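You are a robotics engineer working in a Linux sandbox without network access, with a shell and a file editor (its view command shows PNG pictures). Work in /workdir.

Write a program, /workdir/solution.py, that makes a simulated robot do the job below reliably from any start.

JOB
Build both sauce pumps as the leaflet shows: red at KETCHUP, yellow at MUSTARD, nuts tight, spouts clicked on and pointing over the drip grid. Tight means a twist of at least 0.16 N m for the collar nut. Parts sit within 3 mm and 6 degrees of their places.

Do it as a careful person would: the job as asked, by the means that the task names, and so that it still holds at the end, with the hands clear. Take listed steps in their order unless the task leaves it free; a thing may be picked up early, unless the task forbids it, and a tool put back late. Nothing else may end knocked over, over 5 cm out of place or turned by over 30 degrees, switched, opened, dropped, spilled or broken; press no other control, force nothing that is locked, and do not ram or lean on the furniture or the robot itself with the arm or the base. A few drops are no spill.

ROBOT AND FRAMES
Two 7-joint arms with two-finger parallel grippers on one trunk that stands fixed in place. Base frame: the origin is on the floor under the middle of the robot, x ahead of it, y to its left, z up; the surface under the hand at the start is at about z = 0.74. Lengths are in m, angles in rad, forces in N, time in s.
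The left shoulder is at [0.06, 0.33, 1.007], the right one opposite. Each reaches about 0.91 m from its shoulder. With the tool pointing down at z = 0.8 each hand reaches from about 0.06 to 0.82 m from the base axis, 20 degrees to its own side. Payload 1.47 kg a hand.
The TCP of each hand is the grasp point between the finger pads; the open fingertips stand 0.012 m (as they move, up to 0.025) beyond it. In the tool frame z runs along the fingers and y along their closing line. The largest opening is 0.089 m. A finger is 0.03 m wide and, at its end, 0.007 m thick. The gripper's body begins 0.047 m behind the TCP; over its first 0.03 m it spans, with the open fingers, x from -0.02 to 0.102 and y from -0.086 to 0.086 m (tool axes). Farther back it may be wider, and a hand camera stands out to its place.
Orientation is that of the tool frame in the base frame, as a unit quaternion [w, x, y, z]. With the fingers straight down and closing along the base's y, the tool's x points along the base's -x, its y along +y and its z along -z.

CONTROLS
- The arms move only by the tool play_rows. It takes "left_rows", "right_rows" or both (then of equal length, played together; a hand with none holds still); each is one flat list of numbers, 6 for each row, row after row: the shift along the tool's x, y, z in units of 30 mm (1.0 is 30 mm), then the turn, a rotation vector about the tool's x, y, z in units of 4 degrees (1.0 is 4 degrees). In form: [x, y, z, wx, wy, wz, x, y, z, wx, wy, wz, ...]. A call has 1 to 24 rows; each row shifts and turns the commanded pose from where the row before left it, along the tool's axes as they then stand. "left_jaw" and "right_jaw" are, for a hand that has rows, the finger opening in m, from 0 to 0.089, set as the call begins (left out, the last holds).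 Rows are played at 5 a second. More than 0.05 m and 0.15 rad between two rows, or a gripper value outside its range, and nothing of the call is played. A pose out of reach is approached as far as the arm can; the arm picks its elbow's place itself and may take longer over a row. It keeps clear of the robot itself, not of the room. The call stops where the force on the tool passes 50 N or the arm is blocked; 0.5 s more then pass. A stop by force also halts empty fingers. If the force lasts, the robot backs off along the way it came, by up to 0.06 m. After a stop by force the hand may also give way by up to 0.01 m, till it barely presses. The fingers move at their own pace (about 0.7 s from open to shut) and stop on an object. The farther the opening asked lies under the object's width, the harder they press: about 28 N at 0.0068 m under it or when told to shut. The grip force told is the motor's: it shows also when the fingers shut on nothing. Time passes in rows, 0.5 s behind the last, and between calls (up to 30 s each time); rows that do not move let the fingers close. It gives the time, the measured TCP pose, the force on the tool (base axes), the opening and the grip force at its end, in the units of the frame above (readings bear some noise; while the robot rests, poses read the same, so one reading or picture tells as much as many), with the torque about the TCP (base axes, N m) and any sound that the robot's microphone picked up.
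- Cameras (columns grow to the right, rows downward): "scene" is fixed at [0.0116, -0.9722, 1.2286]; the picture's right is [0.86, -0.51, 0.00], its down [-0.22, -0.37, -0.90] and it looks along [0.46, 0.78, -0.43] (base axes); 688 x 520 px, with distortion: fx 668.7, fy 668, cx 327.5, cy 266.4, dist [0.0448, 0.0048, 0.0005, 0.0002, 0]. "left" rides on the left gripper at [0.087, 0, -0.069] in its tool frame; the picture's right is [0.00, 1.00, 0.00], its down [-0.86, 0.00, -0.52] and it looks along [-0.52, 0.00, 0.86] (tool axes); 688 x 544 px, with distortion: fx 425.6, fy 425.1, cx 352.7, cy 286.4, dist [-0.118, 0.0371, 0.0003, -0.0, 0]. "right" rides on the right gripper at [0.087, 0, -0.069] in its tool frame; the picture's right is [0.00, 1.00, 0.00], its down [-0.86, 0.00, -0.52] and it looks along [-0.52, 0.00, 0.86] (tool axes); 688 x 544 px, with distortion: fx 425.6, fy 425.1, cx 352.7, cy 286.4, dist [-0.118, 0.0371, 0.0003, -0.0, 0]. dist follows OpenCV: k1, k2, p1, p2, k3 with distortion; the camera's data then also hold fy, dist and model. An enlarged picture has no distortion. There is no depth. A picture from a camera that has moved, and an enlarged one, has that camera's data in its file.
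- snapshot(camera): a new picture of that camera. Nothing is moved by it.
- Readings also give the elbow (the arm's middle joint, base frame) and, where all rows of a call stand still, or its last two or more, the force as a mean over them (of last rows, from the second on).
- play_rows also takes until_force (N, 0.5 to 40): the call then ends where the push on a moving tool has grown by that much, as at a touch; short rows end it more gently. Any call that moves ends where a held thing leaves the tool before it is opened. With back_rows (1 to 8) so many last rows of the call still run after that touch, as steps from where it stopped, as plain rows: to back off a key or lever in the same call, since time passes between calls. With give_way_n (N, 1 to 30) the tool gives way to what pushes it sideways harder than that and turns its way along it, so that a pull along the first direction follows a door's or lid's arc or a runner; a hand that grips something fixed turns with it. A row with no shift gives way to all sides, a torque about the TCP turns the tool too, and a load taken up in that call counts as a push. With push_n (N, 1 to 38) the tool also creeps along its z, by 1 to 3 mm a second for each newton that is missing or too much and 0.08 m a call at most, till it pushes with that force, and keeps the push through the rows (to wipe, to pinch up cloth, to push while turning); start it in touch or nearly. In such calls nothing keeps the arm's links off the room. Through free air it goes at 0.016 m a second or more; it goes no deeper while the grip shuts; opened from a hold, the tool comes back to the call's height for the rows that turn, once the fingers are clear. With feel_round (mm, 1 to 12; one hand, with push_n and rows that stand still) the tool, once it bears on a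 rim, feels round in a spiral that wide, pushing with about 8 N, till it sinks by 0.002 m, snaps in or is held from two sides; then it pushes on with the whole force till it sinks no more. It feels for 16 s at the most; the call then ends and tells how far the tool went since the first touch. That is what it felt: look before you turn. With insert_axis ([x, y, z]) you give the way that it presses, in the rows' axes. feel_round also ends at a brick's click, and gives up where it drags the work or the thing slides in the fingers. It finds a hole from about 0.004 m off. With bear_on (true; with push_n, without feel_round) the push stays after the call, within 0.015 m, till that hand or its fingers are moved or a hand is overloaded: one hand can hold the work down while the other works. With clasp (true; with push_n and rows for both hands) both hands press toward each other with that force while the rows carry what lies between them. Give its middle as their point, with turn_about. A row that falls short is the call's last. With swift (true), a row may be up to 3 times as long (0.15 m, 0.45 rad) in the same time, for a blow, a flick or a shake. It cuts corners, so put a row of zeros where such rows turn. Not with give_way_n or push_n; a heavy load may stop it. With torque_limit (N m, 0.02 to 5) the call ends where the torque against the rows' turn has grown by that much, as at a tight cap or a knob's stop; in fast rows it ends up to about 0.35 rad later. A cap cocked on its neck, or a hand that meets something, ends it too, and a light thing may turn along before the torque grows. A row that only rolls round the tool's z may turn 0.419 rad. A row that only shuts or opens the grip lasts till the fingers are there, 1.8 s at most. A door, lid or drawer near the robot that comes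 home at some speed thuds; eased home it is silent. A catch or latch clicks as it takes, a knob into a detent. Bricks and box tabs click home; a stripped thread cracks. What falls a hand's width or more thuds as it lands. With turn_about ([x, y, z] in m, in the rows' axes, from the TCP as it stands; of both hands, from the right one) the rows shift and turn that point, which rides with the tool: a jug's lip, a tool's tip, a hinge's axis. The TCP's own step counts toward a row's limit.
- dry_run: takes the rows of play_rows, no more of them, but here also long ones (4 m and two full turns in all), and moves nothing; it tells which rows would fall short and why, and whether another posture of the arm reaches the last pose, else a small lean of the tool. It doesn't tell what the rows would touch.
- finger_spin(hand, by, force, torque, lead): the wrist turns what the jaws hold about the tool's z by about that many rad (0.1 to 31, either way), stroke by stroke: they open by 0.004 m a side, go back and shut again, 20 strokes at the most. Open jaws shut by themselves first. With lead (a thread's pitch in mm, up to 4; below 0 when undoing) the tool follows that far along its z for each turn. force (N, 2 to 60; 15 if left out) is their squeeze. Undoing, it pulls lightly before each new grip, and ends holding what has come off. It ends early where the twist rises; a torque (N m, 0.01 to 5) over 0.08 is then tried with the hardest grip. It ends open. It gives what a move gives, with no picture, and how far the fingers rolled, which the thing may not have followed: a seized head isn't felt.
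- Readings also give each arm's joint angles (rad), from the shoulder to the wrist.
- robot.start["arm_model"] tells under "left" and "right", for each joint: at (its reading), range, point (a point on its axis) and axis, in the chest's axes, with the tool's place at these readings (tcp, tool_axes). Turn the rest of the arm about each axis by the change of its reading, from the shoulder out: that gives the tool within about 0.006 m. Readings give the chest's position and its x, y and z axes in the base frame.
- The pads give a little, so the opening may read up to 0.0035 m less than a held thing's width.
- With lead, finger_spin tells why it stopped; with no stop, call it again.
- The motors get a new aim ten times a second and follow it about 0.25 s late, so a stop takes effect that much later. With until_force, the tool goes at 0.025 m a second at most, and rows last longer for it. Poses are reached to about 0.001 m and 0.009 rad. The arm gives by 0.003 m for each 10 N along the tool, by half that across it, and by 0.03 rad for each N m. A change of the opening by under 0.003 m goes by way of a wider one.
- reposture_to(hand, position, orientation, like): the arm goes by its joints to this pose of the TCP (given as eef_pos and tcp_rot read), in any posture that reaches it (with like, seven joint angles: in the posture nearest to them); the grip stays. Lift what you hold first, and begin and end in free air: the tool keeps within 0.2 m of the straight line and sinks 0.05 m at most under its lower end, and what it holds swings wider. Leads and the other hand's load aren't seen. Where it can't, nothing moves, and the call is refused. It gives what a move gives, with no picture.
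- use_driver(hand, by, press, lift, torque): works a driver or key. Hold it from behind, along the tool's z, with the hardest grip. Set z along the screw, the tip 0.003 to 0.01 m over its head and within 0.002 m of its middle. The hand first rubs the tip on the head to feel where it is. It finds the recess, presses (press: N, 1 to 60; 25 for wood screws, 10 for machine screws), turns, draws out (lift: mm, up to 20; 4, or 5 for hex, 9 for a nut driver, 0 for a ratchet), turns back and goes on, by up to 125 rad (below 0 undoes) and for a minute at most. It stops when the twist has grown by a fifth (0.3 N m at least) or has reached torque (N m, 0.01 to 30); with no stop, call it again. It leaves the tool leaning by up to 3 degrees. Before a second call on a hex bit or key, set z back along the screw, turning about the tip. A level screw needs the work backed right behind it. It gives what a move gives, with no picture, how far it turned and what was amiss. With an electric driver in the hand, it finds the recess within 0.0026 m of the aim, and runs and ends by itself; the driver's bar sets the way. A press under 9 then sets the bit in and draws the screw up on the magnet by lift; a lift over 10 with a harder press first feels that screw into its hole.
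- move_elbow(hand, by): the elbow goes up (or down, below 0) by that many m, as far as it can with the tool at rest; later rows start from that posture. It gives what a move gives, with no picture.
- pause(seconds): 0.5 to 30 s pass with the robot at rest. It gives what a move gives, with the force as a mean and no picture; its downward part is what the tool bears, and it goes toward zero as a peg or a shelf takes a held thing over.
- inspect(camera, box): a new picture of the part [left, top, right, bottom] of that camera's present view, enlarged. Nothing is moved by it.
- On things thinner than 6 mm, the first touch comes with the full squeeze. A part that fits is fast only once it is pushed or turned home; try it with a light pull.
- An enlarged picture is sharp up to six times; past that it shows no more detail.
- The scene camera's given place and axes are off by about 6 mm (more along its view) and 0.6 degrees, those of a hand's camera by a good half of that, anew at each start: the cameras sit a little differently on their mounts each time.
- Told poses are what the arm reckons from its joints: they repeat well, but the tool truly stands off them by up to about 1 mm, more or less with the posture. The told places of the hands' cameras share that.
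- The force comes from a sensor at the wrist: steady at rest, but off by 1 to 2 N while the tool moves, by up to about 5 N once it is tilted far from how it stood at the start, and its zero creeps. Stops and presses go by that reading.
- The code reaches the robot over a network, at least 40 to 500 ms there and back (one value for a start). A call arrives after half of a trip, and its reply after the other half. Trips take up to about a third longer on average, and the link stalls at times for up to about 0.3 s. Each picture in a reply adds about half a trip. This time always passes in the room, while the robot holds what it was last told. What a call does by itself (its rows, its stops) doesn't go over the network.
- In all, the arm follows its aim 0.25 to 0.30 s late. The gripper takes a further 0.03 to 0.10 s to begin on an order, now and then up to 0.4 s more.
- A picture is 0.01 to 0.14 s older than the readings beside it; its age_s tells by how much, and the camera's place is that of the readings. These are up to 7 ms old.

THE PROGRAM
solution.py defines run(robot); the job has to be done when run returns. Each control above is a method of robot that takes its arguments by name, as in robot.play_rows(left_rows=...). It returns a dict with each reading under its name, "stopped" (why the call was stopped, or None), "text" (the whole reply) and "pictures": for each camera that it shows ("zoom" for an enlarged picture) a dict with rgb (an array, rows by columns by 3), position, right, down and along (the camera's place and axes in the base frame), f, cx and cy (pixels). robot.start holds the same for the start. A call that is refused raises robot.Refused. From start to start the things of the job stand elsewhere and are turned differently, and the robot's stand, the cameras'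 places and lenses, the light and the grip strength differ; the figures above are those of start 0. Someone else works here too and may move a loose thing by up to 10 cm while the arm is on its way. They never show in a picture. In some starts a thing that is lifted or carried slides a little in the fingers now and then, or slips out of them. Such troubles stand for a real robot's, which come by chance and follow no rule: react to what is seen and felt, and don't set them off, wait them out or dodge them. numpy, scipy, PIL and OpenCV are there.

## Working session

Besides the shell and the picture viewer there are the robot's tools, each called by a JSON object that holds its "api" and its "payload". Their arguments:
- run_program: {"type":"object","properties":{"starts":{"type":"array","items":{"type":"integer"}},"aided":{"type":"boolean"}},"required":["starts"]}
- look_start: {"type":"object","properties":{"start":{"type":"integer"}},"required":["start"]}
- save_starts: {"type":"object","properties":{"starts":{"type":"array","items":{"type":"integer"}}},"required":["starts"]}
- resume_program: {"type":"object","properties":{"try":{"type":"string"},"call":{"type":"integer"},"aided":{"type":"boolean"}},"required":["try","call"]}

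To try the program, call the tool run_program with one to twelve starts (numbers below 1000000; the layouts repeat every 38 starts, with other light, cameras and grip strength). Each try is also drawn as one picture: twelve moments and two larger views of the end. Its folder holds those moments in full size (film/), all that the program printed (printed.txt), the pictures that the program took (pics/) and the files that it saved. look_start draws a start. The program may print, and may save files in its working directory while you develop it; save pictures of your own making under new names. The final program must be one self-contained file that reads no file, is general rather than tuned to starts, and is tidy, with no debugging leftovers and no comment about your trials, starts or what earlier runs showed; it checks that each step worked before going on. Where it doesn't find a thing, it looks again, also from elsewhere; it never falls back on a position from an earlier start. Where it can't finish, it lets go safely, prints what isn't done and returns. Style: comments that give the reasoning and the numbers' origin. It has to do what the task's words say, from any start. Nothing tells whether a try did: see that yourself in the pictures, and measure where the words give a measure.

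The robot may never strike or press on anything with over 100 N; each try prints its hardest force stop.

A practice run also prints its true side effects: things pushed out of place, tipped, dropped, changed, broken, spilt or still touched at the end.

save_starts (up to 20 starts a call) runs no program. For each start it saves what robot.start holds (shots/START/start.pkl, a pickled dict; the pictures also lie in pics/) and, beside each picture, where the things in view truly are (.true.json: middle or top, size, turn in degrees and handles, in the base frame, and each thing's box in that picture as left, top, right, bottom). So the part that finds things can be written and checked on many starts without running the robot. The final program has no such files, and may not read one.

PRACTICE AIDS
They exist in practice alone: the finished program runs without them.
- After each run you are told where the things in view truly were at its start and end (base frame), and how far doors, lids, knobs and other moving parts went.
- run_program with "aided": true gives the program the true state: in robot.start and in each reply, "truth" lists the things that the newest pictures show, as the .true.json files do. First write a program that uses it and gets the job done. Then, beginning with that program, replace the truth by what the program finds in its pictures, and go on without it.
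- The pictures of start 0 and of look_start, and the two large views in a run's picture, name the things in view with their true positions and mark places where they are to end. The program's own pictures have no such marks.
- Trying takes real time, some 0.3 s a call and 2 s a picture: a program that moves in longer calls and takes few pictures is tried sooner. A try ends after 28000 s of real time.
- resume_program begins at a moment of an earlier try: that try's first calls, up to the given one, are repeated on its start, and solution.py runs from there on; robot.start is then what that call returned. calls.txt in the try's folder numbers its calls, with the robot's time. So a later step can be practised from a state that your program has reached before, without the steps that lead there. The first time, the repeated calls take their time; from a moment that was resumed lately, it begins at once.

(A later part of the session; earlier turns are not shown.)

{"api": "run_program", "payload": {"starts": [163,167,170,171,173,175,177,178,180,181,183,185]}}

```text
start 163: the program ran to its end; ended at 1592 s after 865 calls; force stops 0; side effects: none; picture: runs/045_start163/film.png
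truly, at the start (base frame, m): sauce pump stand middle [0.589, -0.201, 0.773], turned -88.0 degrees; drip grid middle [0.448, -0.485, 0.753], turned -90.0 degrees; red sauce jar middle [0.696, 0.149, 0.794], turned -92.0 degrees; pump lid middle [0.692, 0.029, 0.755], turned -92.0 degrees; pump cylinder middle [0.634, 0.273, 0.796], turned -101.0 degrees; valve ball middle [0.429, -0.113, 0.748], turned -28.0 degrees; return spring middle [0.72, -0.086, 0.767], turned 100.0 degrees; red-tipped plunger middle [0.6, 0.119, 0.794], turned -92.0 degrees; portion ring middle [0.441, -0.165, 0.747], turned 141.0 degrees; yellow sauce jar middle [0.675, -0.545, 0.794], turned -90.0 degrees; pump lid middle [0.675, -0.425, 0.755], turned -90.0 degrees; pump cylinder middle [0.455, -0.674, 0.796], turned -57.0 degrees; valve ball middle [0.528, -0.561, 0.752], turned -133.0 degrees; return spring middle [0.393, -0.305, 0.767], turned 66.0 degrees; yellow-tipped plunger middle [0.58, -0.512, 0.794], turned -90.0 degrees; portion ring middle [0.538, -0.66, 0.747], turned -150.0 degrees
truly, at the end (base frame, m): sauce pump stand middle [0.589, -0.201, 0.773], turned -88.0 degrees; drip grid middle [0.53, -0.202, 0.757], turned -88.0 degrees; red sauce jar middle [0.616, -0.14, 0.798], turned 178.0 degrees; pump lid middle [0.617, -0.14, 0.852], turned -110.0 degrees; pump cylinder middle [0.616, -0.14, 0.827], turned -178.0 degrees; return spring middle [0.621, -0.259, 0.804], turned 35.0 degrees; red-tipped plunger middle [0.615, -0.14, 0.882], turned -152.0 degrees; portion ring middle [0.616, -0.139, 0.895], turned 128.0 degrees; yellow sauce jar middle [0.62, -0.26, 0.798], turned -60.0 degrees; pump lid middle [0.621, -0.26, 0.852], turned -79.0 degrees; pump cylinder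 middle [0.62, -0.26, 0.827], turned -56.0 degrees; yellow-tipped plunger middle [0.621, -0.26, 0.882], turned -117.0 degrees; portion ring middle [0.62, -0.26, 0.895], turned -103.0 degrees; collar nut middle [0.616, -0.14, 0.879], turned -72.0 degrees; red spout middle [0.58, -0.141, 0.935], turned -88.0 degrees; collar nut middle [0.62, -0.26, 0.879], turned 86.0 degrees
Both pumps are built.

start 167: the program ran to its end; ended at 1476 s after 913 calls; force stops 0; side effects: none; picture: runs/045_start167/film.png
truly, at the start (base frame, m): sauce pump stand middle [0.628, -0.018, 0.773], turned -91.0 degrees; drip grid middle [0.498, -0.335, 0.753], turned -90.0 degrees; red sauce jar middle [0.725, 0.315, 0.794], turned -90.0 degrees; pump lid middle [0.725, 0.195, 0.755], turned -90.0 degrees; pump cylinder middle [0.672, 0.481, 0.796], turned -71.0 degrees; valve ball middle [0.424, 0.125, 0.748], turned 97.0 degrees; return spring middle [0.487, 0.068, 0.767], turned 73.0 degrees; red-tipped plunger middle [0.63, 0.282, 0.794], turned -90.0 degrees; portion ring middle [0.842, 0.418, 0.747], turned 46.0 degrees; yellow sauce jar middle [0.737, -0.387, 0.794], turned 116.0 degrees; pump lid middle [0.739, -0.256, 0.755], turned 9.0 degrees; pump cylinder middle [0.483, -0.542, 0.796], turned 119.0 degrees; valve ball middle [0.542, -0.187, 0.748], turned 61.0 degrees; return spring middle [0.809, -0.139, 0.767], turned 119.0 degrees; yellow-tipped plunger middle [0.63, -0.362, 0.794], turned -90.0 degrees; portion ring middle [0.478, -0.089, 0.747], turned -178.0 degrees
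truly, at the end (base frame, m): sauce pump stand middle [0.628, -0.018, 0.773], turned -91.0 degrees; drip grid middle [0.569, -0.018, 0.757], turned -91.0 degrees; red sauce jar middle [0.658, 0.042, 0.798], turned -124.0 degrees; pump lid middle [0.658, 0.042, 0.852], turned -110.0 degrees; pump cylinder middle [0.658, 0.042, 0.827], turned -142.0 degrees; valve ball middle [0.658, 0.042, 0.783], turned 35.0 degrees; return spring middle [0.656, -0.078, 0.804], turned 10.0 degrees; red-tipped plunger middle [0.658, 0.041, 0.882], turned -146.0 degrees; portion ring middle [0.658, 0.042, 0.895], turned 15.0 degrees; yellow sauce jar middle [0.657, -0.078, 0.798], turned 141.0 degrees; pump lid middle [0.656, -0.078, 0.852], turned 31.0 degrees; pump cylinder middle [0.657, -0.078, 0.827], turned 134.0 degrees; valve ball middle [0.657, -0.078, 0.783], turned -140.0 degrees; return spring middle [0.657, 0.042, 0.804], turned 98.0 degrees; collar nut middle [0.658, 0.042, 0.879], turned 104.0 degrees; red spout middle [0.623, 0.042, 0.935], turned -91.0 degrees
jar of the yellow pump: the fingers met something at the yellow jar
jar of the yellow pump: the yellow jar is not where it was seen
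Both pumps are built.

start 170: the program ran to its end; ended at 826 s after 452 calls; force stops 0; side effects: none; picture: runs/045_start170/film.png
truly, at the start (base frame, m): sauce pump stand middle [0.679, -0.151, 0.773], turned -168.0 degrees; drip grid middle [0.482, -0.419, 0.753], turned -91.0 degrees; red sauce jar middle [0.703, 0.214, 0.794], turned -88.0 degrees; pump lid middle [0.707, 0.094, 0.755], turned -88.0 degrees; pump cylinder middle [0.471, 0.054, 0.8], turned -24.0 degrees; valve ball middle [0.805, 0.099, 0.748], turned 168.0 degrees; return spring middle [0.477, 0.327, 0.767], turned 94.0 degrees; red-tipped plunger middle [0.61, 0.178, 0.794], turned -88.0 degrees; portion ring middle [0.467, -0.186, 0.747], turned 110.0 degrees; yellow sauce jar middle [0.708, -0.484, 0.794], turned -91.0 degrees; pump lid middle [0.711, -0.364, 0.755], turned -91.0 degrees; pump cylinder middle [0.921, -0.535, 0.796], turned 172.0 degrees; valve ball middle [0.593, -0.404, 0.752], turned 137.0 degrees; return spring middle [0.766, -0.587, 0.767], turned 71.0 degrees; yellow-tipped plunger middle [0.614, -0.449, 0.794], turned -91.0 degrees; portion ring middle [0.654, -0.577, 0.747], turned 150.0 degrees
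truly, at the end (base frame, m): sauce pump stand middle [0.621, -0.123, 0.773], turned -168.0 degrees; drip grid middle [0.496, -0.447, 0.753], turned 92.0 degrees; red sauce jar middle [0.703, 0.214, 0.794], turned -88.0 degrees; pump lid middle [0.707, 0.094, 0.755], turned -88.0 degrees; pump cylinder middle [0.471, 0.054, 0.8], turned -24.0 degrees; valve ball middle [0.805, 0.099, 0.748], turned 168.0 degrees; return spring middle [0.477, 0.327, 0.767], turned 94.0 degrees; red-tipped plunger middle [0.61, 0.178, 0.794], turned -88.0 degrees; portion ring middle [0.467, -0.186, 0.747], turned 110.0 degrees; yellow sauce jar middle [0.708, -0.484, 0.794], turned -91.0 degrees; pump lid middle [0.711, -0.364, 0.755], turned -91.0 degrees; pump cylinder middle [0.921, -0.535, 0.796], turned 172.0 degrees; valve ball middle [0.593, -0.404, 0.752], turned 137.0 degrees; return spring middle [0.766, -0.587, 0.767], turned 71.0 degrees; yellow-tipped plunger middle [0.614, -0.449, 0.794], turned -91.0 degrees; portion ring middle [0.654, -0.577, 0.747], turned 150.0 degrees
grid of the red pump: the stand is not where it was seen
grid of the red pump: the fingers met something at the grid
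grid of the red pump: the fingers met something at the grid
grid of the red pump: the fingers met something at the grid
grid of the red pump: the grid is not where it was seen
grid of the red pump: the grid slipped out of the fingers
grid of the red pump: the fingers met something at the grid
Stopped: gave up on the grid of the red pump.  Not done: grid (red pump), jar (red pump), jar (yellow pump), lid (red pump), lid (yellow pump), cylinder (red pump), cylinder (yellow pump), ball (red pump), ball (yellow pump), spring (red pump), spring (yellow pump), plunger (red pump), plunger (yellow pump), nut (red pump), tight nut (red pump), nut (yellow pump), tight nut (yellow pump), ring (red pump), ring (yellow pump), spout (red pump), spout (yellow pump).

start 171: the program ran to its end; ended at 1745 s after 1024 calls; force stops 1, the hardest at 50 N; side effects: none; picture: runs/045_start171/film.png
truly, at the start (base frame, m): sauce pump stand middle [0.577, -0.003, 0.773], turned -90.0 degrees; drip grid middle [0.448, -0.285, 0.753], turned -90.0 degrees; red sauce jar middle [0.668, 0.341, 0.794], turned 97.0 degrees; pump lid middle [0.679, 0.222, 0.755], turned -92.0 degrees; pump cylinder middle [0.531, 0.489, 0.796], turned 56.0 degrees; valve ball middle [0.714, -0.048, 0.748], turned -106.0 degrees; return spring middle [0.672, 0.461, 0.767], turned 156.0 degrees; red-tipped plunger middle [0.587, 0.312, 0.794], turned -92.0 degrees; portion ring middle [0.438, 0.093, 0.747], turned -176.0 degrees; yellow sauce jar middle [0.675, -0.345, 0.794], turned -90.0 degrees; pump lid middle [0.675, -0.225, 0.755], turned -90.0 degrees; pump cylinder middle [0.573, -0.432, 0.796], turned -96.0 degrees; valve ball middle [0.43, 0.025, 0.748], turned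 -137.0 degrees; return spring middle [0.755, 0.0, 0.767], turned 21.0 degrees; yellow-tipped plunger middle [0.58, -0.312, 0.794], turned -90.0 degrees; portion ring middle [0.368, -0.258, 0.747], turned 9.0 degrees
truly, at the end (base frame, m): sauce pump stand middle [0.578, -0.003, 0.773], turned -90.0 degrees; drip grid middle [0.519, -0.004, 0.757], turned -89.0 degrees; red sauce jar middle [0.608, 0.056, 0.798], turned 63.0 degrees; pump lid middle [0.608, 0.055, 0.852], turned -112.0 degrees; pump cylinder middle [0.608, 0.055, 0.827], turned -29.0 degrees; return spring middle [0.607, 0.055, 0.804], turned 62.0 degrees; red-tipped plunger middle [0.607, 0.055, 0.882], turned -153.0 degrees; yellow sauce jar middle [0.608, -0.063, 0.798], turned -76.0 degrees; pump lid middle [0.608, -0.064, 0.852], turned -75.0 degrees; pump cylinder middle [0.608, -0.064, 0.827], turned -72.0 degrees; yellow-tipped plunger middle [0.608, -0.064, 0.882], turned -80.0 degrees; portion ring middle [0.608, -0.064, 0.895], turned 24.0 degrees; collar nut middle [0.608, 0.055, 0.879], turned -35.0 degrees; red spout middle [0.571, 0.055, 0.935], turned -90.0 degrees; collar nut middle [0.608, -0.064, 0.879], turned -44.0 degrees; yellow spout middle [0.572, -0.064, 0.935], turned -90.0 degrees
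spring of the red pump: the spring does not go in
spring of the yellow pump: the spring does not go in
Both pumps are built.

start 173: the program ran to its end; ended at 1874 s after 1169 calls; force stops 0; side effects: none; picture: runs/045_start173/film.png
truly, at the start (base frame, m): sauce pump stand middle [0.59, -0.117, 0.773], turned -93.0 degrees; drip grid middle [0.498, -0.435, 0.753], turned -90.0 degrees; red sauce jar middle [0.725, 0.215, 0.794], turned -90.0 degrees; pump lid middle [0.725, 0.095, 0.755], turned -90.0 degrees; pump cylinder middle [0.828, -0.006, 0.796], turned 120.0 degrees; valve ball middle [0.684, 0.297, 0.748], turned -48.0 degrees; return spring middle [0.44, -0.027, 0.767], turned 32.0 degrees; red-tipped plunger middle [0.63, 0.182, 0.794], turned -90.0 degrees; portion ring middle [0.434, -0.085, 0.747], turned -72.0 degrees; yellow sauce jar middle [0.738, -0.507, 0.794], turned 113.0 degrees; pump lid middle [0.739, -0.378, 0.755], turned -1.0 degrees; pump cylinder middle [0.63, -0.52, 0.8], turned -90.0 degrees; valve ball middle [0.461, -0.29, 0.748], turned 91.0 degrees; return spring middle [0.636, -0.601, 0.767], turned 44.0 degrees; yellow-tipped plunger middle [0.63, -0.462, 0.794], turned -90.0 degrees; portion ring middle [0.727, -0.235, 0.747], turned -166.0 degrees
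truly, at the end (base frame, m): sauce pump stand middle [0.59, -0.117, 0.773], turned -93.0 degrees; drip grid middle [0.532, -0.114, 0.757], turned -93.0 degrees; red sauce jar middle [0.623, -0.059, 0.798], turned -155.0 degrees; pump lid middle [0.623, -0.059, 0.852], turned -109.0 degrees; pump cylinder middle [0.623, -0.059, 0.827], turned 91.0 degrees; return spring middle [0.622, -0.059, 0.804], turned -22.0 degrees; red-tipped plunger middle [0.623, -0.059, 0.882], turned -134.0 degrees; portion ring middle [0.618, -0.178, 0.895], turned -90.0 degrees; yellow sauce jar middle [0.617, -0.178, 0.798], turned -130.0 degrees; pump lid middle [0.617, -0.179, 0.852], turned 8.0 degrees; pump cylinder middle [0.618, -0.179, 0.827], turned -106.0 degrees; yellow-tipped plunger middle [0.618, -0.178, 0.882], turned -107.0 degrees; portion ring middle [0.623, -0.059, 0.895], turned -154.0 degrees; collar nut middle [0.623, -0.059, 0.879], turned -75.0 degrees; red spout middle [0.587, -0.057, 0.935], turned -92.0 degrees; collar nut middle [0.618, -0.179, 0.879], turned -55.0 degrees
Both pumps are built.

start 175: the program ran to its end; ended at 315 s after 194 calls; force stops 7, the hardest at 66 N; side effects: sauce jar red is still touched; picture: runs/045_start175/film.png
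truly, at the start (base frame, m): sauce pump stand middle [0.531, -0.071, 0.773], turned 94.0 degrees; drip grid middle [0.298, -0.385, 0.753], turned -90.0 degrees; red sauce jar middle [0.525, 0.265, 0.794], turned -90.0 degrees; pump lid middle [0.525, 0.145, 0.755], turned -90.0 degrees; pump cylinder middle [0.296, -0.004, 0.796], turned 96.0 degrees; valve ball middle [0.246, -0.007, 0.748], turned -161.0 degrees; return spring middle [0.302, 0.143, 0.771], turned 60.0 degrees; red-tipped plunger middle [0.43, 0.232, 0.794], turned -90.0 degrees; portion ring middle [0.415, 0.362, 0.747], turned -98.0 degrees; yellow sauce jar middle [0.525, -0.445, 0.794], turned -90.0 degrees; pump lid middle [0.525, -0.325, 0.755], turned -90.0 degrees; pump cylinder middle [0.333, -0.533, 0.796], turned -174.0 degrees; valve ball middle [0.621, -0.321, 0.748], turned 164.0 degrees; return spring middle [0.296, -0.065, 0.767], turned -85.0 degrees; yellow-tipped plunger middle [0.43, -0.412, 0.794], turned -90.0 degrees; portion ring middle [0.435, -0.527, 0.747], turned 75.0 degrees
truly, at the end (base frame, m): sauce pump stand middle [0.448, -0.111, 0.773], turned 97.0 degrees; drip grid middle [0.591, -0.067, 0.749], turned -86.0 degrees; red sauce jar middle [0.345, -0.188, 0.856], turned -152.0 degrees; pump lid middle [0.525, 0.145, 0.755], turned -90.0 degrees; pump cylinder middle [0.296, -0.004, 0.796], turned 96.0 degrees; valve ball middle [0.246, -0.007, 0.748], turned -161.0 degrees; return spring middle [0.302, 0.143, 0.771], turned 60.0 degrees; red-tipped plunger middle [0.43, 0.232, 0.794], turned -90.0 degrees; portion ring middle [0.415, 0.362, 0.747], turned -98.0 degrees; yellow sauce jar middle [0.525, -0.445, 0.794], turned -90.0 degrees; pump lid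 middle [0.525, -0.325, 0.755], turned -90.0 degrees; pump cylinder middle [0.333, -0.533, 0.796], turned -174.0 degrees; return spring middle [0.296, -0.065, 0.767], turned -85.0 degrees; yellow-tipped plunger middle [0.43, -0.412, 0.794], turned -90.0 degrees; portion ring middle [0.435, -0.527, 0.747], turned 75.0 degrees; collar nut middle [0.31, 0.272, 0.753], turned -101.0 degrees
jar of the red pump: the stand is not where it was seen
jar of the red pump: the left hand was stopped: stopped in row 2 (left hand): the force on the tool passed its limit at 50 N (the readings are from after the stop); the commanded pose is now the measured one
jar of the red pump: the left hand was stopped: stopped in row 2 (left hand): the force on the tool passed its limit at 50 N (the readings are from after the stop); the commanded pose is now the measured one
jar of the red pump: the left hand was stopped: stopped in row 2 (left hand): the force on the tool passed its limit at 50 N (the readings are from after the stop); the commanded pose is now the measured one
jar of the red pump: the left hand was stopped: stopped in row 2 (left hand): the force on the tool passed its limit at 50 N (the readings are from after the stop); the commanded pose is now the measured one
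jar of the red pump: the left hand was stopped: stopped in row 3 (left hand): the force on the tool passed its limit at 50 N (the readings are from after the stop); the commanded pose is now the measured one
jar of the red pump: the left hand was stopped: stopped in row 2 (left hand): the force on the tool passed its limit at 50 N (the readings are from after the stop); the commanded pose is now the measured one
Stopped: gave up on the jar of the red pump.  Not done: jar (red pump), jar (yellow pump), lid (red pump), lid (yellow pump), cylinder (red pump), cylinder (yellow pump), ball (red pump), ball (yellow pump), spring (red pump), spring (yellow pump), plunger (red pump), plunger (yellow pump), nut (red pump), tight nut (red pump), nut (yellow pump), tight nut (yellow pump), ring (red pump), ring (yellow pump), spout (red pump), spout (yellow pump).
The hands are not put away: the left hand was stopped: stopped in row 2 (left hand): the force on the tool passed its limit at 66 N (the readings are from after the stop); the commanded pose is now the measured one.

start 177: the program ran to its end; ended at 1786 s after 986 calls; force stops 0; side effects: none; picture: runs/045_start177/film.png
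truly, at the start (base frame, m): sauce pump stand middle [0.633, -0.051, 0.773], turned -14.0 degrees; drip grid middle [0.498, -0.335, 0.753], turned -90.0 degrees; red sauce jar middle [0.751, 0.373, 0.794], turned -127.0 degrees; pump lid middle [0.731, 0.237, 0.755], turned -93.0 degrees; pump cylinder middle [0.495, 0.236, 0.8], turned -93.0 degrees; valve ball middle [0.456, 0.063, 0.748], turned 78.0 degrees; return spring middle [0.815, 0.04, 0.767], turned 97.0 degrees; red-tipped plunger middle [0.64, 0.329, 0.794], turned -93.0 degrees; portion ring middle [0.597, 0.374, 0.751], turned 44.0 degrees; yellow sauce jar middle [0.725, -0.395, 0.794], turned -90.0 degrees; pump lid middle [0.725, -0.275, 0.755], turned -90.0 degrees; pump cylinder middle [0.684, -0.483, 0.796], turned 72.0 degrees; valve ball middle [0.603, -0.313, 0.752], turned -170.0 degrees; return spring middle [0.458, -0.124, 0.767], turned -71.0 degrees; yellow-tipped plunger middle [0.63, -0.362, 0.794], turned -90.0 degrees; portion ring middle [0.435, -0.23, 0.747], turned -89.0 degrees
truly, at the end (base frame, m): sauce pump stand middle [0.633, -0.051, 0.773], turned -14.0 degrees; drip grid middle [0.618, -0.108, 0.757], turned -15.0 degrees; red sauce jar middle [0.582, -0.007, 0.798], turned -114.0 degrees; pump lid middle [0.582, -0.007, 0.852], turned -111.0 degrees; pump cylinder middle [0.698, -0.035, 0.827], turned -161.0 degrees; red-tipped plunger middle [0.581, -0.007, 0.882], turned -171.0 degrees; portion ring middle [0.582, -0.007, 0.895], turned 15.0 degrees; yellow sauce jar middle [0.698, -0.035, 0.798], turned 9.0 degrees; pump lid middle [0.698, -0.036, 0.852], turned -63.0 degrees; pump cylinder middle [0.582, -0.007, 0.827], turned 74.0 degrees; yellow-tipped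 plunger middle [0.699, -0.035, 0.882], turned -101.0 degrees; portion ring middle [0.698, -0.035, 0.895], turned 150.0 degrees; collar nut middle [0.582, -0.007, 0.879], turned -171.0 degrees; red spout middle [0.573, -0.041, 0.935], turned -14.0 degrees; collar nut middle [0.698, -0.035, 0.879], turned -157.0 degrees; yellow spout middle [0.688, -0.069, 0.935], turned -18.0 degrees
spout of the red pump: the red spout slipped out of the fingers
Both pumps are built.

start 178: the program ran to its end; ended at 1443 s after 855 calls; force stops 1, the hardest at 50 N; side effects: none; picture: runs/045_start178/film.png
truly, at the start (base frame, m): sauce pump stand middle [0.699, -0.21, 0.773], turned -94.0 degrees; drip grid middle [0.498, -0.485, 0.753], turned -90.0 degrees; red sauce jar middle [0.716, 0.131, 0.794], turned -95.0 degrees; pump lid middle [0.707, 0.012, 0.755], turned -95.0 degrees; pump cylinder middle [0.491, 0.151, 0.8], turned -145.0 degrees; valve ball middle [0.739, 0.261, 0.748], turned -19.0 degrees; return spring middle [0.822, 0.015, 0.767], turned 104.0 degrees; red-tipped plunger middle [0.619, 0.106, 0.794], turned -95.0 degrees; portion ring middle [0.45, -0.117, 0.747], turned 41.0 degrees; yellow sauce jar middle [0.725, -0.545, 0.794], turned -90.0 degrees; pump lid middle [0.725, -0.425, 0.755], turned -90.0 degrees; pump cylinder middle [0.501, -0.209, 0.796], turned 119.0 degrees; valve ball middle [0.419, -0.433, 0.748], turned 40.0 degrees; return spring middle [0.599, -0.55, 0.771], turned 177.0 degrees; yellow-tipped plunger middle [0.63, -0.512, 0.794], turned -90.0 degrees; portion ring middle [0.534, -0.114, 0.747], turned -70.0 degrees
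truly, at the end (base frame, m): sauce pump stand middle [0.699, -0.21, 0.773], turned -94.0 degrees; drip grid middle [0.639, -0.205, 0.757], turned -94.0 degrees; red sauce jar middle [0.734, -0.153, 0.798], turned 135.0 degrees; pump lid middle [0.734, -0.153, 0.852], turned -117.0 degrees; pump cylinder middle [0.725, -0.272, 0.827], turned 140.0 degrees; valve ball middle [0.734, -0.153, 0.783], turned -116.0 degrees; return spring middle [0.733, -0.153, 0.804], turned 28.0 degrees; red-tipped plunger middle [0.734, -0.153, 0.882], turned 175.0 degrees; portion ring middle [0.734, -0.153, 0.895], turned 21.0 degrees; yellow sauce jar middle [0.724, -0.272, 0.798], turned -112.0 degrees; pump lid middle [0.725, -0.273, 0.852], turned -66.0 degrees; pump cylinder middle [0.734, -0.153, 0.827], turned 58.0 degrees; yellow-tipped plunger middle [0.725, -0.272, 0.882], turned -104.0 degrees; portion ring middle [0.724, -0.272, 0.895], turned -92.0 degrees; collar nut middle [0.734, -0.153, 0.879], turned -162.0 degrees; red spout middle [0.699, -0.15, 0.935], turned -95.0 degrees
Both pumps are built.

start 180: the program ran to its end; ended at 1668 s after 877 calls; force stops 0; side effects: none; picture: runs/045_start180/film.png
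truly, at the start (base frame, m): sauce pump stand middle [0.44, -0.249, 0.773], turned -96.0 degrees; drip grid middle [0.35, -0.595, 0.753], turned -79.0 degrees; red sauce jar middle [0.571, 0.112, 0.794], turned -89.0 degrees; pump lid middle [0.579, -0.025, 0.755], turned 117.0 degrees; pump cylinder middle [0.33, 0.111, 0.8], turned -169.0 degrees; valve ball middle [0.379, 0.033, 0.752], turned 88.0 degrees; return spring middle [0.424, 0.096, 0.771], turned -26.0 degrees; red-tipped plunger middle [0.477, 0.077, 0.794], turned -89.0 degrees; portion ring middle [0.494, 0.194, 0.747], turned -8.0 degrees; yellow sauce jar middle [0.584, -0.609, 0.794], turned -79.0 degrees; pump lid middle [0.56, -0.491, 0.755], turned -79.0 degrees; pump cylinder middle [0.473, -0.723, 0.796], turned 26.0 degrees; valve ball middle [0.609, -0.25, 0.748], turned 86.0 degrees; return spring middle [0.485, -0.522, 0.771], turned 115.0 degrees; yellow-tipped plunger middle [0.484, -0.595, 0.794], turned -79.0 degrees; portion ring middle [0.671, -0.375, 0.747], turned -83.0 degrees
truly, at the end (base frame, m): sauce pump stand middle [0.44, -0.249, 0.773], turned -96.0 degrees; drip grid middle [0.381, -0.243, 0.757], turned -96.0 degrees; red sauce jar middle [0.475, -0.192, 0.798], turned -147.0 degrees; pump lid middle [0.475, -0.192, 0.852], turned 106.0 degrees; pump cylinder middle [0.476, -0.192, 0.827], turned 125.0 degrees; valve ball middle [0.463, -0.312, 0.783], turned -14.0 degrees; return spring middle [0.462, -0.312, 0.804], turned -90.0 degrees; red-tipped plunger middle [0.476, -0.192, 0.882], turned -141.0 degrees; portion ring middle [0.476, -0.192, 0.895], turned -74.0 degrees; yellow sauce jar middle [0.463, -0.312, 0.798], turned -60.0 degrees; pump lid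 middle [0.463, -0.312, 0.852], turned -61.0 degrees; pump cylinder middle [0.463, -0.312, 0.827], turned 37.0 degrees; valve ball middle [0.476, -0.192, 0.783], turned 14.0 degrees; yellow-tipped plunger middle [0.463, -0.313, 0.882], turned -80.0 degrees; portion ring middle [0.463, -0.312, 0.895], turned -70.0 degrees; collar nut middle [0.476, -0.192, 0.879], turned -115.0 degrees
Both pumps are built.

start 181: the program ran to its end; ended at 1912 s after 980 calls; force stops 0; side effects: none; picture: runs/045_start181/film.png
truly, at the start (base frame, m): sauce pump stand middle [0.455, -0.131, 0.773], turned -12.0 degrees; drip grid middle [0.398, -0.435, 0.753], turned -90.0 degrees; red sauce jar middle [0.6, 0.236, 0.794], turned -88.0 degrees; pump lid middle [0.603, 0.116, 0.755], turned -88.0 degrees; pump cylinder middle [0.66, -0.059, 0.796], turned 150.0 degrees; valve ball middle [0.721, -0.112, 0.748], turned -10.0 degrees; return spring middle [0.721, 0.125, 0.767], turned -174.0 degrees; red-tipped plunger middle [0.506, 0.2, 0.794], turned -88.0 degrees; portion ring middle [0.735, -0.029, 0.747], turned -45.0 degrees; yellow sauce jar middle [0.625, -0.495, 0.794], turned -90.0 degrees; pump lid middle [0.625, -0.375, 0.755], turned -90.0 degrees; pump cylinder middle [0.504, -0.583, 0.796], turned 169.0 degrees; valve ball middle [0.369, -0.276, 0.748], turned 139.0 degrees; return spring middle [0.477, -0.642, 0.767], turned -166.0 degrees; yellow-tipped plunger middle [0.53, -0.462, 0.794], turned -90.0 degrees; portion ring middle [0.643, -0.25, 0.747], turned -156.0 degrees
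truly, at the end (base frame, m): sauce pump stand middle [0.455, -0.13, 0.773], turned -12.0 degrees; drip grid middle [0.443, -0.189, 0.757], turned -11.0 degrees; red sauce jar middle [0.402, -0.089, 0.798], turned -131.0 degrees; pump lid middle [0.52, -0.113, 0.852], turned -120.0 degrees; pump cylinder middle [0.402, -0.09, 0.827], turned 122.0 degrees; valve ball middle [0.519, -0.113, 0.783], turned -42.0 degrees; return spring middle [0.402, -0.089, 0.804], turned 94.0 degrees; red-tipped plunger middle [0.402, -0.09, 0.882], turned -163.0 degrees; portion ring middle [0.403, -0.09, 0.895], turned -43.0 degrees; yellow sauce jar middle [0.519, -0.113, 0.798], turned -46.0 degrees; pump lid middle [0.402, -0.089, 0.852], turned -61.0 degrees; pump cylinder middle [0.519, -0.113, 0.827], turned -178.0 degrees; yellow-tipped plunger middle [0.52, -0.113, 0.882], turned -90.0 degrees; portion ring middle [0.519, -0.113, 0.895], turned -152.0 degrees; collar nut middle [0.519, -0.113, 0.879], turned 164.0 degrees; red spout middle [0.395, -0.125, 0.935], turned -11.0 degrees
Both pumps are built.

start 183: the program ran to its end; ended at 1417 s after 844 calls; force stops 0; side effects: none; picture: runs/045_start183/film.png
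truly, at the start (base frame, m): sauce pump stand middle [0.608, -0.164, 0.773], turned -88.0 degrees; drip grid middle [0.498, -0.435, 0.753], turned -90.0 degrees; red sauce jar middle [0.699, 0.356, 0.79], turned -134.0 degrees; pump lid middle [0.755, 0.079, 0.755], turned -89.0 degrees; pump cylinder middle [0.453, 0.313, 0.796], turned -1.0 degrees; valve ball middle [0.769, -0.167, 0.748], turned -155.0 degrees; return spring middle [0.472, -0.095, 0.767], turned -105.0 degrees; red-tipped plunger middle [0.658, 0.163, 0.794], turned -89.0 degrees; portion ring middle [0.526, 0.149, 0.751], turned 62.0 degrees; yellow sauce jar middle [0.725, -0.495, 0.794], turned -90.0 degrees; pump lid middle [0.725, -0.375, 0.755], turned -90.0 degrees; pump cylinder middle [0.871, -0.46, 0.796], turned 72.0 degrees; valve ball middle [0.763, -0.231, 0.748], turned 65.0 degrees; return spring middle [0.423, -0.174, 0.767], turned 99.0 degrees; yellow-tipped plunger middle [0.63, -0.462, 0.794], turned -90.0 degrees; portion ring middle [0.479, -0.234, 0.747], turned 135.0 degrees
truly, at the end (base frame, m): sauce pump stand middle [0.608, -0.164, 0.773], turned -88.0 degrees; drip grid middle [0.549, -0.167, 0.757], turned -88.0 degrees; red sauce jar middle [0.636, -0.104, 0.798], turned 105.0 degrees; pump lid middle [0.636, -0.104, 0.852], turned -120.0 degrees; pump cylinder middle [0.639, -0.224, 0.827], turned -101.0 degrees; red-tipped plunger middle [0.635, -0.104, 0.882], turned -161.0 degrees; portion ring middle [0.639, -0.225, 0.895], turned 34.0 degrees; yellow sauce jar middle [0.639, -0.224, 0.798], turned -32.0 degrees; pump lid middle [0.64, -0.224, 0.852], turned -75.0 degrees; pump cylinder middle [0.635, -0.104, 0.827], turned 59.0 degrees; yellow-tipped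 plunger middle [0.639, -0.224, 0.882], turned -116.0 degrees; portion ring middle [0.635, -0.104, 0.895], turned 123.0 degrees; collar nut middle [0.635, -0.104, 0.879], turned -101.0 degrees; red spout middle [0.599, -0.105, 0.935], turned -89.0 degrees; collar nut middle [0.639, -0.224, 0.879], turned 143.0 degrees; yellow spout middle [0.603, -0.225, 0.935], turned -88.0 degrees
Both pumps are built.

start 185: the program ran to its end; ended at 1763 s after 945 calls; force stops 0; side effects: none; picture: runs/045_start185/film.png
truly, at the start (base frame, m): sauce pump stand middle [0.52, -0.14, 0.773], turned -90.0 degrees; drip grid middle [0.398, -0.435, 0.753], turned -90.0 degrees; red sauce jar middle [0.631, 0.285, 0.794], turned 11.0 degrees; pump lid middle [0.645, 0.146, 0.755], turned -84.0 degrees; pump cylinder middle [0.391, 0.122, 0.8], turned -106.0 degrees; valve ball middle [0.361, -0.133, 0.748], turned -26.0 degrees; return spring middle [0.417, 0.278, 0.771], turned -151.0 degrees; red-tipped plunger middle [0.541, 0.223, 0.794], turned -84.0 degrees; portion ring middle [0.392, -0.026, 0.747], turned 73.0 degrees; yellow sauce jar middle [0.625, -0.495, 0.794], turned -90.0 degrees; pump lid middle [0.626, -0.358, 0.755], turned 115.0 degrees; pump cylinder middle [0.643, -0.628, 0.796], turned 129.0 degrees; valve ball middle [0.383, -0.252, 0.748], turned 39.0 degrees; return spring middle [0.449, -0.606, 0.751], turned -12.0 degrees; yellow-tipped plunger middle [0.53, -0.462, 0.794], turned -90.0 degrees; portion ring middle [0.675, -0.184, 0.747], turned 20.0 degrees
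truly, at the end (base frame, m): sauce pump stand middle [0.52, -0.14, 0.773], turned -90.0 degrees; drip grid middle [0.461, -0.14, 0.757], turned -90.0 degrees; red sauce jar middle [0.55, -0.08, 0.798], turned -24.0 degrees; pump lid middle [0.55, -0.08, 0.852], turned -114.0 degrees; pump cylinder middle [0.55, -0.199, 0.827], turned 164.0 degrees; red-tipped plunger middle [0.549, -0.08, 0.882], turned -157.0 degrees; portion ring middle [0.55, -0.08, 0.895], turned -46.0 degrees; yellow sauce jar middle [0.55, -0.199, 0.798], turned -63.0 degrees; pump lid middle [0.55, -0.2, 0.852], turned 124.0 degrees; pump cylinder middle [0.55, -0.08, 0.827], turned 146.0 degrees; yellow-tipped plunger middle [0.549, -0.2, 0.882], turned -105.0 degrees; portion ring middle [0.549, -0.199, 0.895], turned 20.0 degrees; collar nut middle [0.55, -0.08, 0.879], turned -23.0 degrees; red spout middle [0.514, -0.08, 0.935], turned -90.0 degrees; collar nut middle [0.55, -0.199, 0.879], turned -179.0 degrees; yellow spout middle [0.514, -0.199, 0.935], turned -91.0 degrees
Both pumps are built.
```

View /workdir/runs/045_start175/film.png

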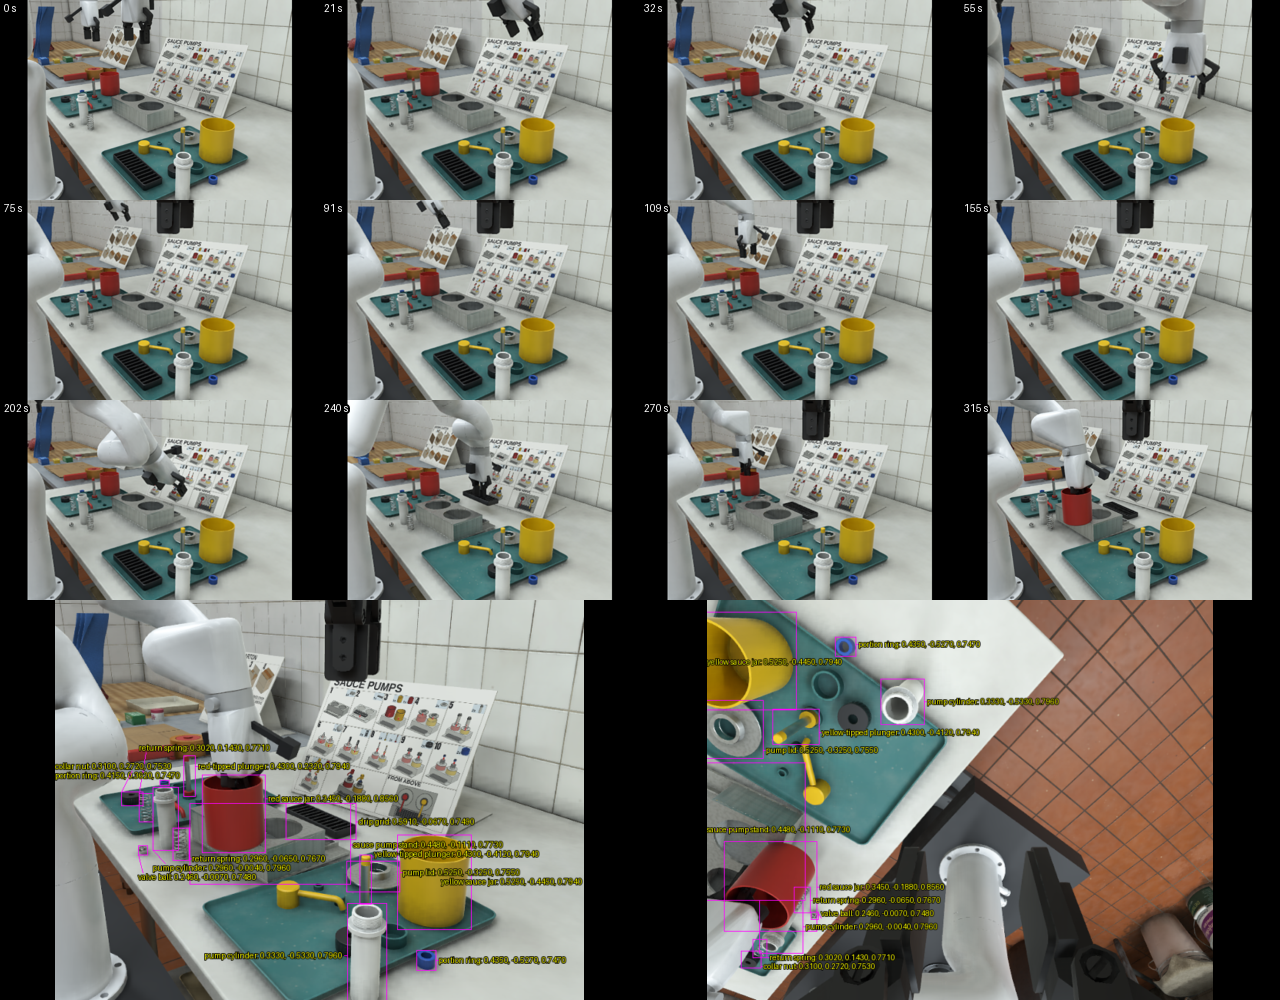

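View /workdir/runs/045_start170/film.png

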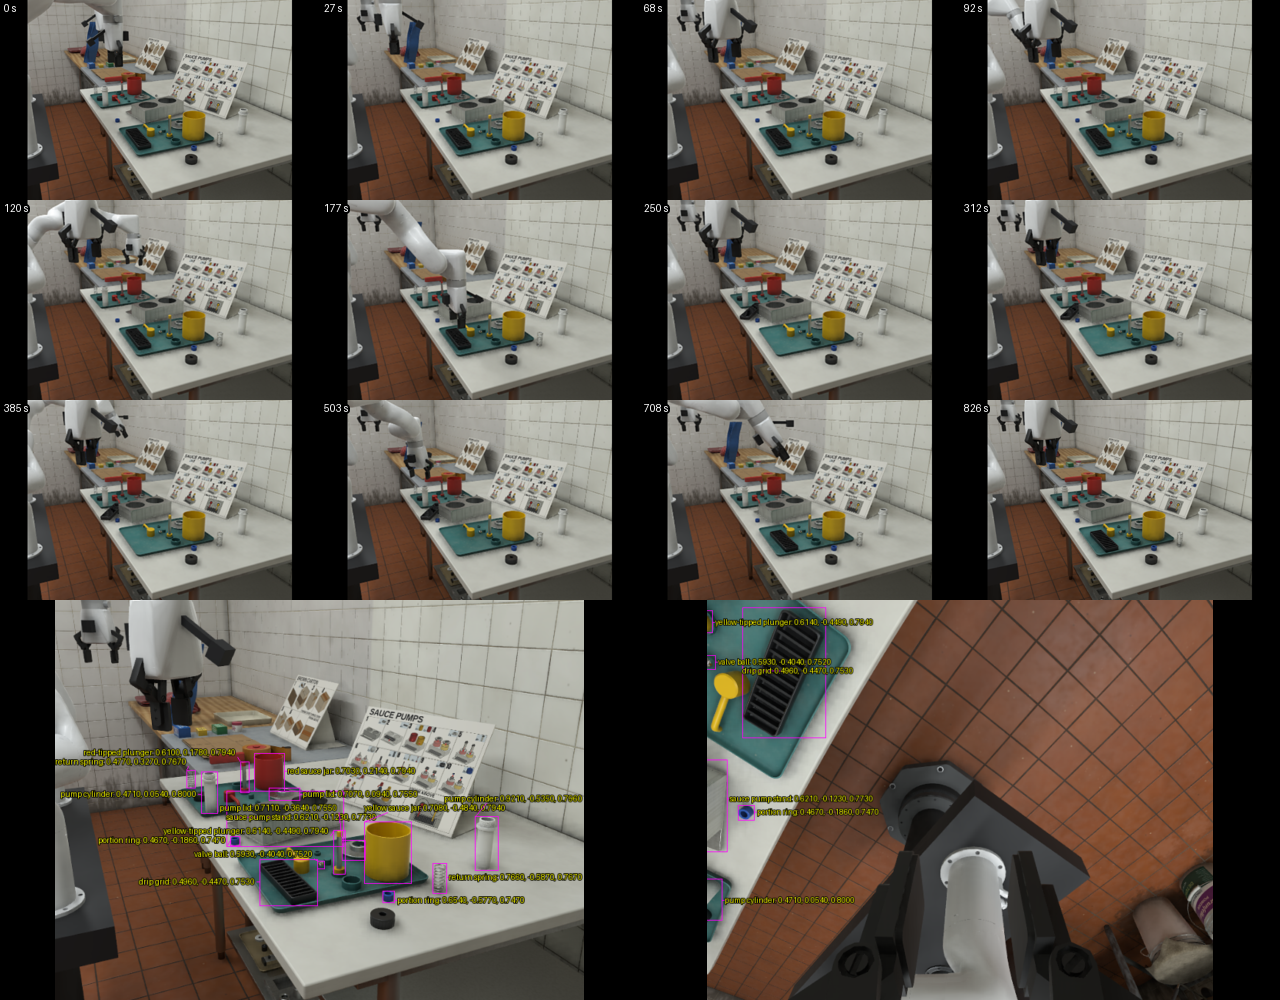

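```bash
cd /workdir; sed -n '80,200p' runs/045_start175/calls.txt | awk '{printf "%s:%s:%s ", $1,$2,substr($4,1,4)}'; echo; ls runs/045_start175/pics | grep png | tail -14 | tr '\n' ' '; echo; ls runs/045_start170/pics | grep zoom.png | tr '\n' ' '; echo;  sed -n '80,452p' runs/045_start170/calls.txt | awk '$4!="pause"{printf "%s:%s ", $1,substr($4,1,2)}'
```

```text
80:115.0:snap 81:118.5:play 82:119.6:paus 83:119.8:snap 84:121.5:play 85:155.0:repo 86:156.5:repo 87:157.7:paus 88:157.8:insp 89:159.6:play 90:160.7:paus 91:160.9:insp 92:162.6:play 93:163.8:paus 94:163.9:insp 95:166.7:play 96:167.8:paus 97:168.0:insp 98:191.9:repo 99:193.0:paus 100:193.2:insp 101:195.1:play 102:196.2:paus 103:196.4:insp 104:198.3:play 105:199.5:paus 106:199.6:insp 107:201.1:repo 108:202.2:paus 109:202.4:insp 110:206.7:repo 111:207.7:play 112:208.9:paus 113:209.0:insp 114:210.6:play 115:213.4:repo 116:214.6:play 117:215.7:paus 118:215.9:insp 119:217.1:play 120:218.8:play 121:220.4:play 122:221.6:paus 123:221.7:insp 124:223.2:play 125:224.8:play 126:226.3:repo 127:228.5:repo 128:229.8:repo 129:231.7:play 130:232.8:paus 131:232.9:insp 132:234.8:play 133:240.2:play 134:244.3:play 135:245.7:play 136:246.8:play 137:248.5:play 138:249.6:paus 139:249.8:insp 140:255.5:repo 141:258.2:repo 142:259.4:paus 143:259.5:insp 144:261.7:play 145:262.9:paus 146:263.0:insp 147:265.4:repo 148:266.5:paus 149:266.7:insp 150:268.1:play 151:270.4:play 152:272.2:play 153:273.4:paus 154:273.5:insp 155:274.9:play 156:276.3:play 157:277.6:repo 158:278.9:play 159:280.1:repo 160:281.3:repo 161:282.4:play 162:283.5:paus 163:283.7:insp 164:285.8:play 165:286.9:paus 166:287.1:insp 167:289.6:play 168:290.7:paus 169:290.9:insp 170:292.3:play 171:293.4:play 172:294.6:paus 173:294.7:insp 174:296.0:play 175:297.1:play 176:298.2:paus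 177:298.4:insp 178:299.8:play 179:300.9:play 180:302.0:paus 181:302.2:insp 182:303.4:play 183:304.6:play 184:305.7:paus 185:305.8:insp 186:307.2:play 187:308.3:play 188:309.5:paus 189:309.6:insp 190:310.9:play 191:312.0:play 192:313.2:paus 193:313.3:insp 194:314.6:play 
164_zoom.png 169_zoom.png 172_zoom.png 175_zoom.png 181_zoom.png 190_zoom.png 194_zoom.png 197_zoom.png 201_zoom.png 205_zoom.png 210_zoom.png 214_zoom.png 218_zoom.png 222_zoom.png 
108_zoom.png 114_zoom.png 120_zoom.png 125_zoom.png 133_zoom.png 137_zoom.png 141_zoom.png 213_zoom.png 223_zoom.png 228_zoom.png 241_zoom.png 249_zoom.png 255_zoom.png 320_zoom.png 323_zoom.png 326_zoom.png 329_zoom.png 333_zoom.png 336_zoom.png 339_zoom.png 342_zoom.png 346_zoom.png 349_zoom.png 352_zoom.png 355_zoom.png 359_zoom.png 362_zoom.png 365_zoom.png 368_zoom.png 386_zoom.png 389_zoom.png 393_zoom.png 396_zoom.png 400_zoom.png 406_zoom.png 411_zoom.png 477_zoom.png 480_zoom.png 483_zoom.png 486_zoom.png 490_zoom.png 495_zoom.png 
80:sn 81:pl 83:sn 84:pl 85:re 86:re 88:in 89:pl 90:re 91:pl 93:in 94:pl 95:re 96:pl 98:in 99:pl 100:pl 101:pl 103:in 104:pl 105:pl 106:re 107:re 108:re 110:in 111:re 113:in 114:re 115:re 117:in 118:pl 119:pl 120:pl 121:pl 122:pl 123:re 125:sn 126:re 128:sn 129:re 131:sn 132:re 134:sn 135:re 137:sn 138:re 140:sn 141:re 143:sn 144:re 146:sn 147:re 149:sn 150:re 151:pl 153:sn 154:re 156:sn 157:re 159:sn 160:re 162:sn 163:re 165:sn 166:re 168:sn 169:re 171:sn 172:re 174:sn 175:re 177:sn 178:re 179:re 180:pl 182:in 183:pl 184:pl 185:pl 186:pl 187:re 188:re 189:pl 191:in 192:pl 193:re 194:pl 196:in 197:pl 198:re 199:pl 200:pl 201:pl 202:pl 203:re 204:re 205:pl 207:in 208:pl 209:pl 210:pl 211:pl 212:re 213:re 215:in 216:pl 217:re 218:pl 220:in 221:pl 222:pl 223:re 225:sn 226:re 228:sn 229:re 231:sn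 232:re 234:sn 235:re 237:sn 238:re 240:sn 241:re 243:sn 244:re 246:sn 247:re 249:sn 250:re 251:pl 252:pl 254:sn 255:re 257:sn 258:re 260:sn 261:re 263:sn 264:re 266:sn 267:re 269:sn 270:re 272:sn 273:re 275:sn 276:re 278:sn 279:re 281:in 282:pl 284:in 285:pl 287:in 288:re 290:in 291:pl 293:in 294:pl 296:in 297:pl 299:in 300:re 302:in 303:pl 305:in 306:pl 308:in 309:pl 311:in 312:re 314:in 315:re 317:in 318:pl 320:in 321:pl 323:in 324:re 326:in 327:re 328:pl 329:pl 330:pl 331:pl 332:pl 333:re 334:re 335:re 336:pl 337:pl 338:pl 339:pl 340:pl 341:pl 343:in 344:pl 346:in 347:pl 349:in 350:re 352:in 353:re 354:pl 356:in 357:pl 358:re 359:pl 361:in 362:pl 363:pl 364:pl 366:in 367:pl 368:pl 369:pl 370:pl 371:pl 372:re 374:sn 375:re 377:sn 378:re 380:sn 381:re 383:sn 384:re 386:sn 387:re 389:sn 390:re 392:sn 393:re 395:sn 396:re 398:sn 399:re 400:pl 402:sn 403:re 405:sn 406:re 408:sn 409:re 411:sn 412:re 414:sn 415:re 417:sn 418:re 420:sn 421:re 423:sn 424:re 426:sn 427:re 428:re 430:in 431:pl 433:in 434:pl 436:in 437:re 439:in 440:re 442:in 443:pl 444:re 445:pl 447:in 448:pl 449:pl 450:pl 451:pl 452:re 
```

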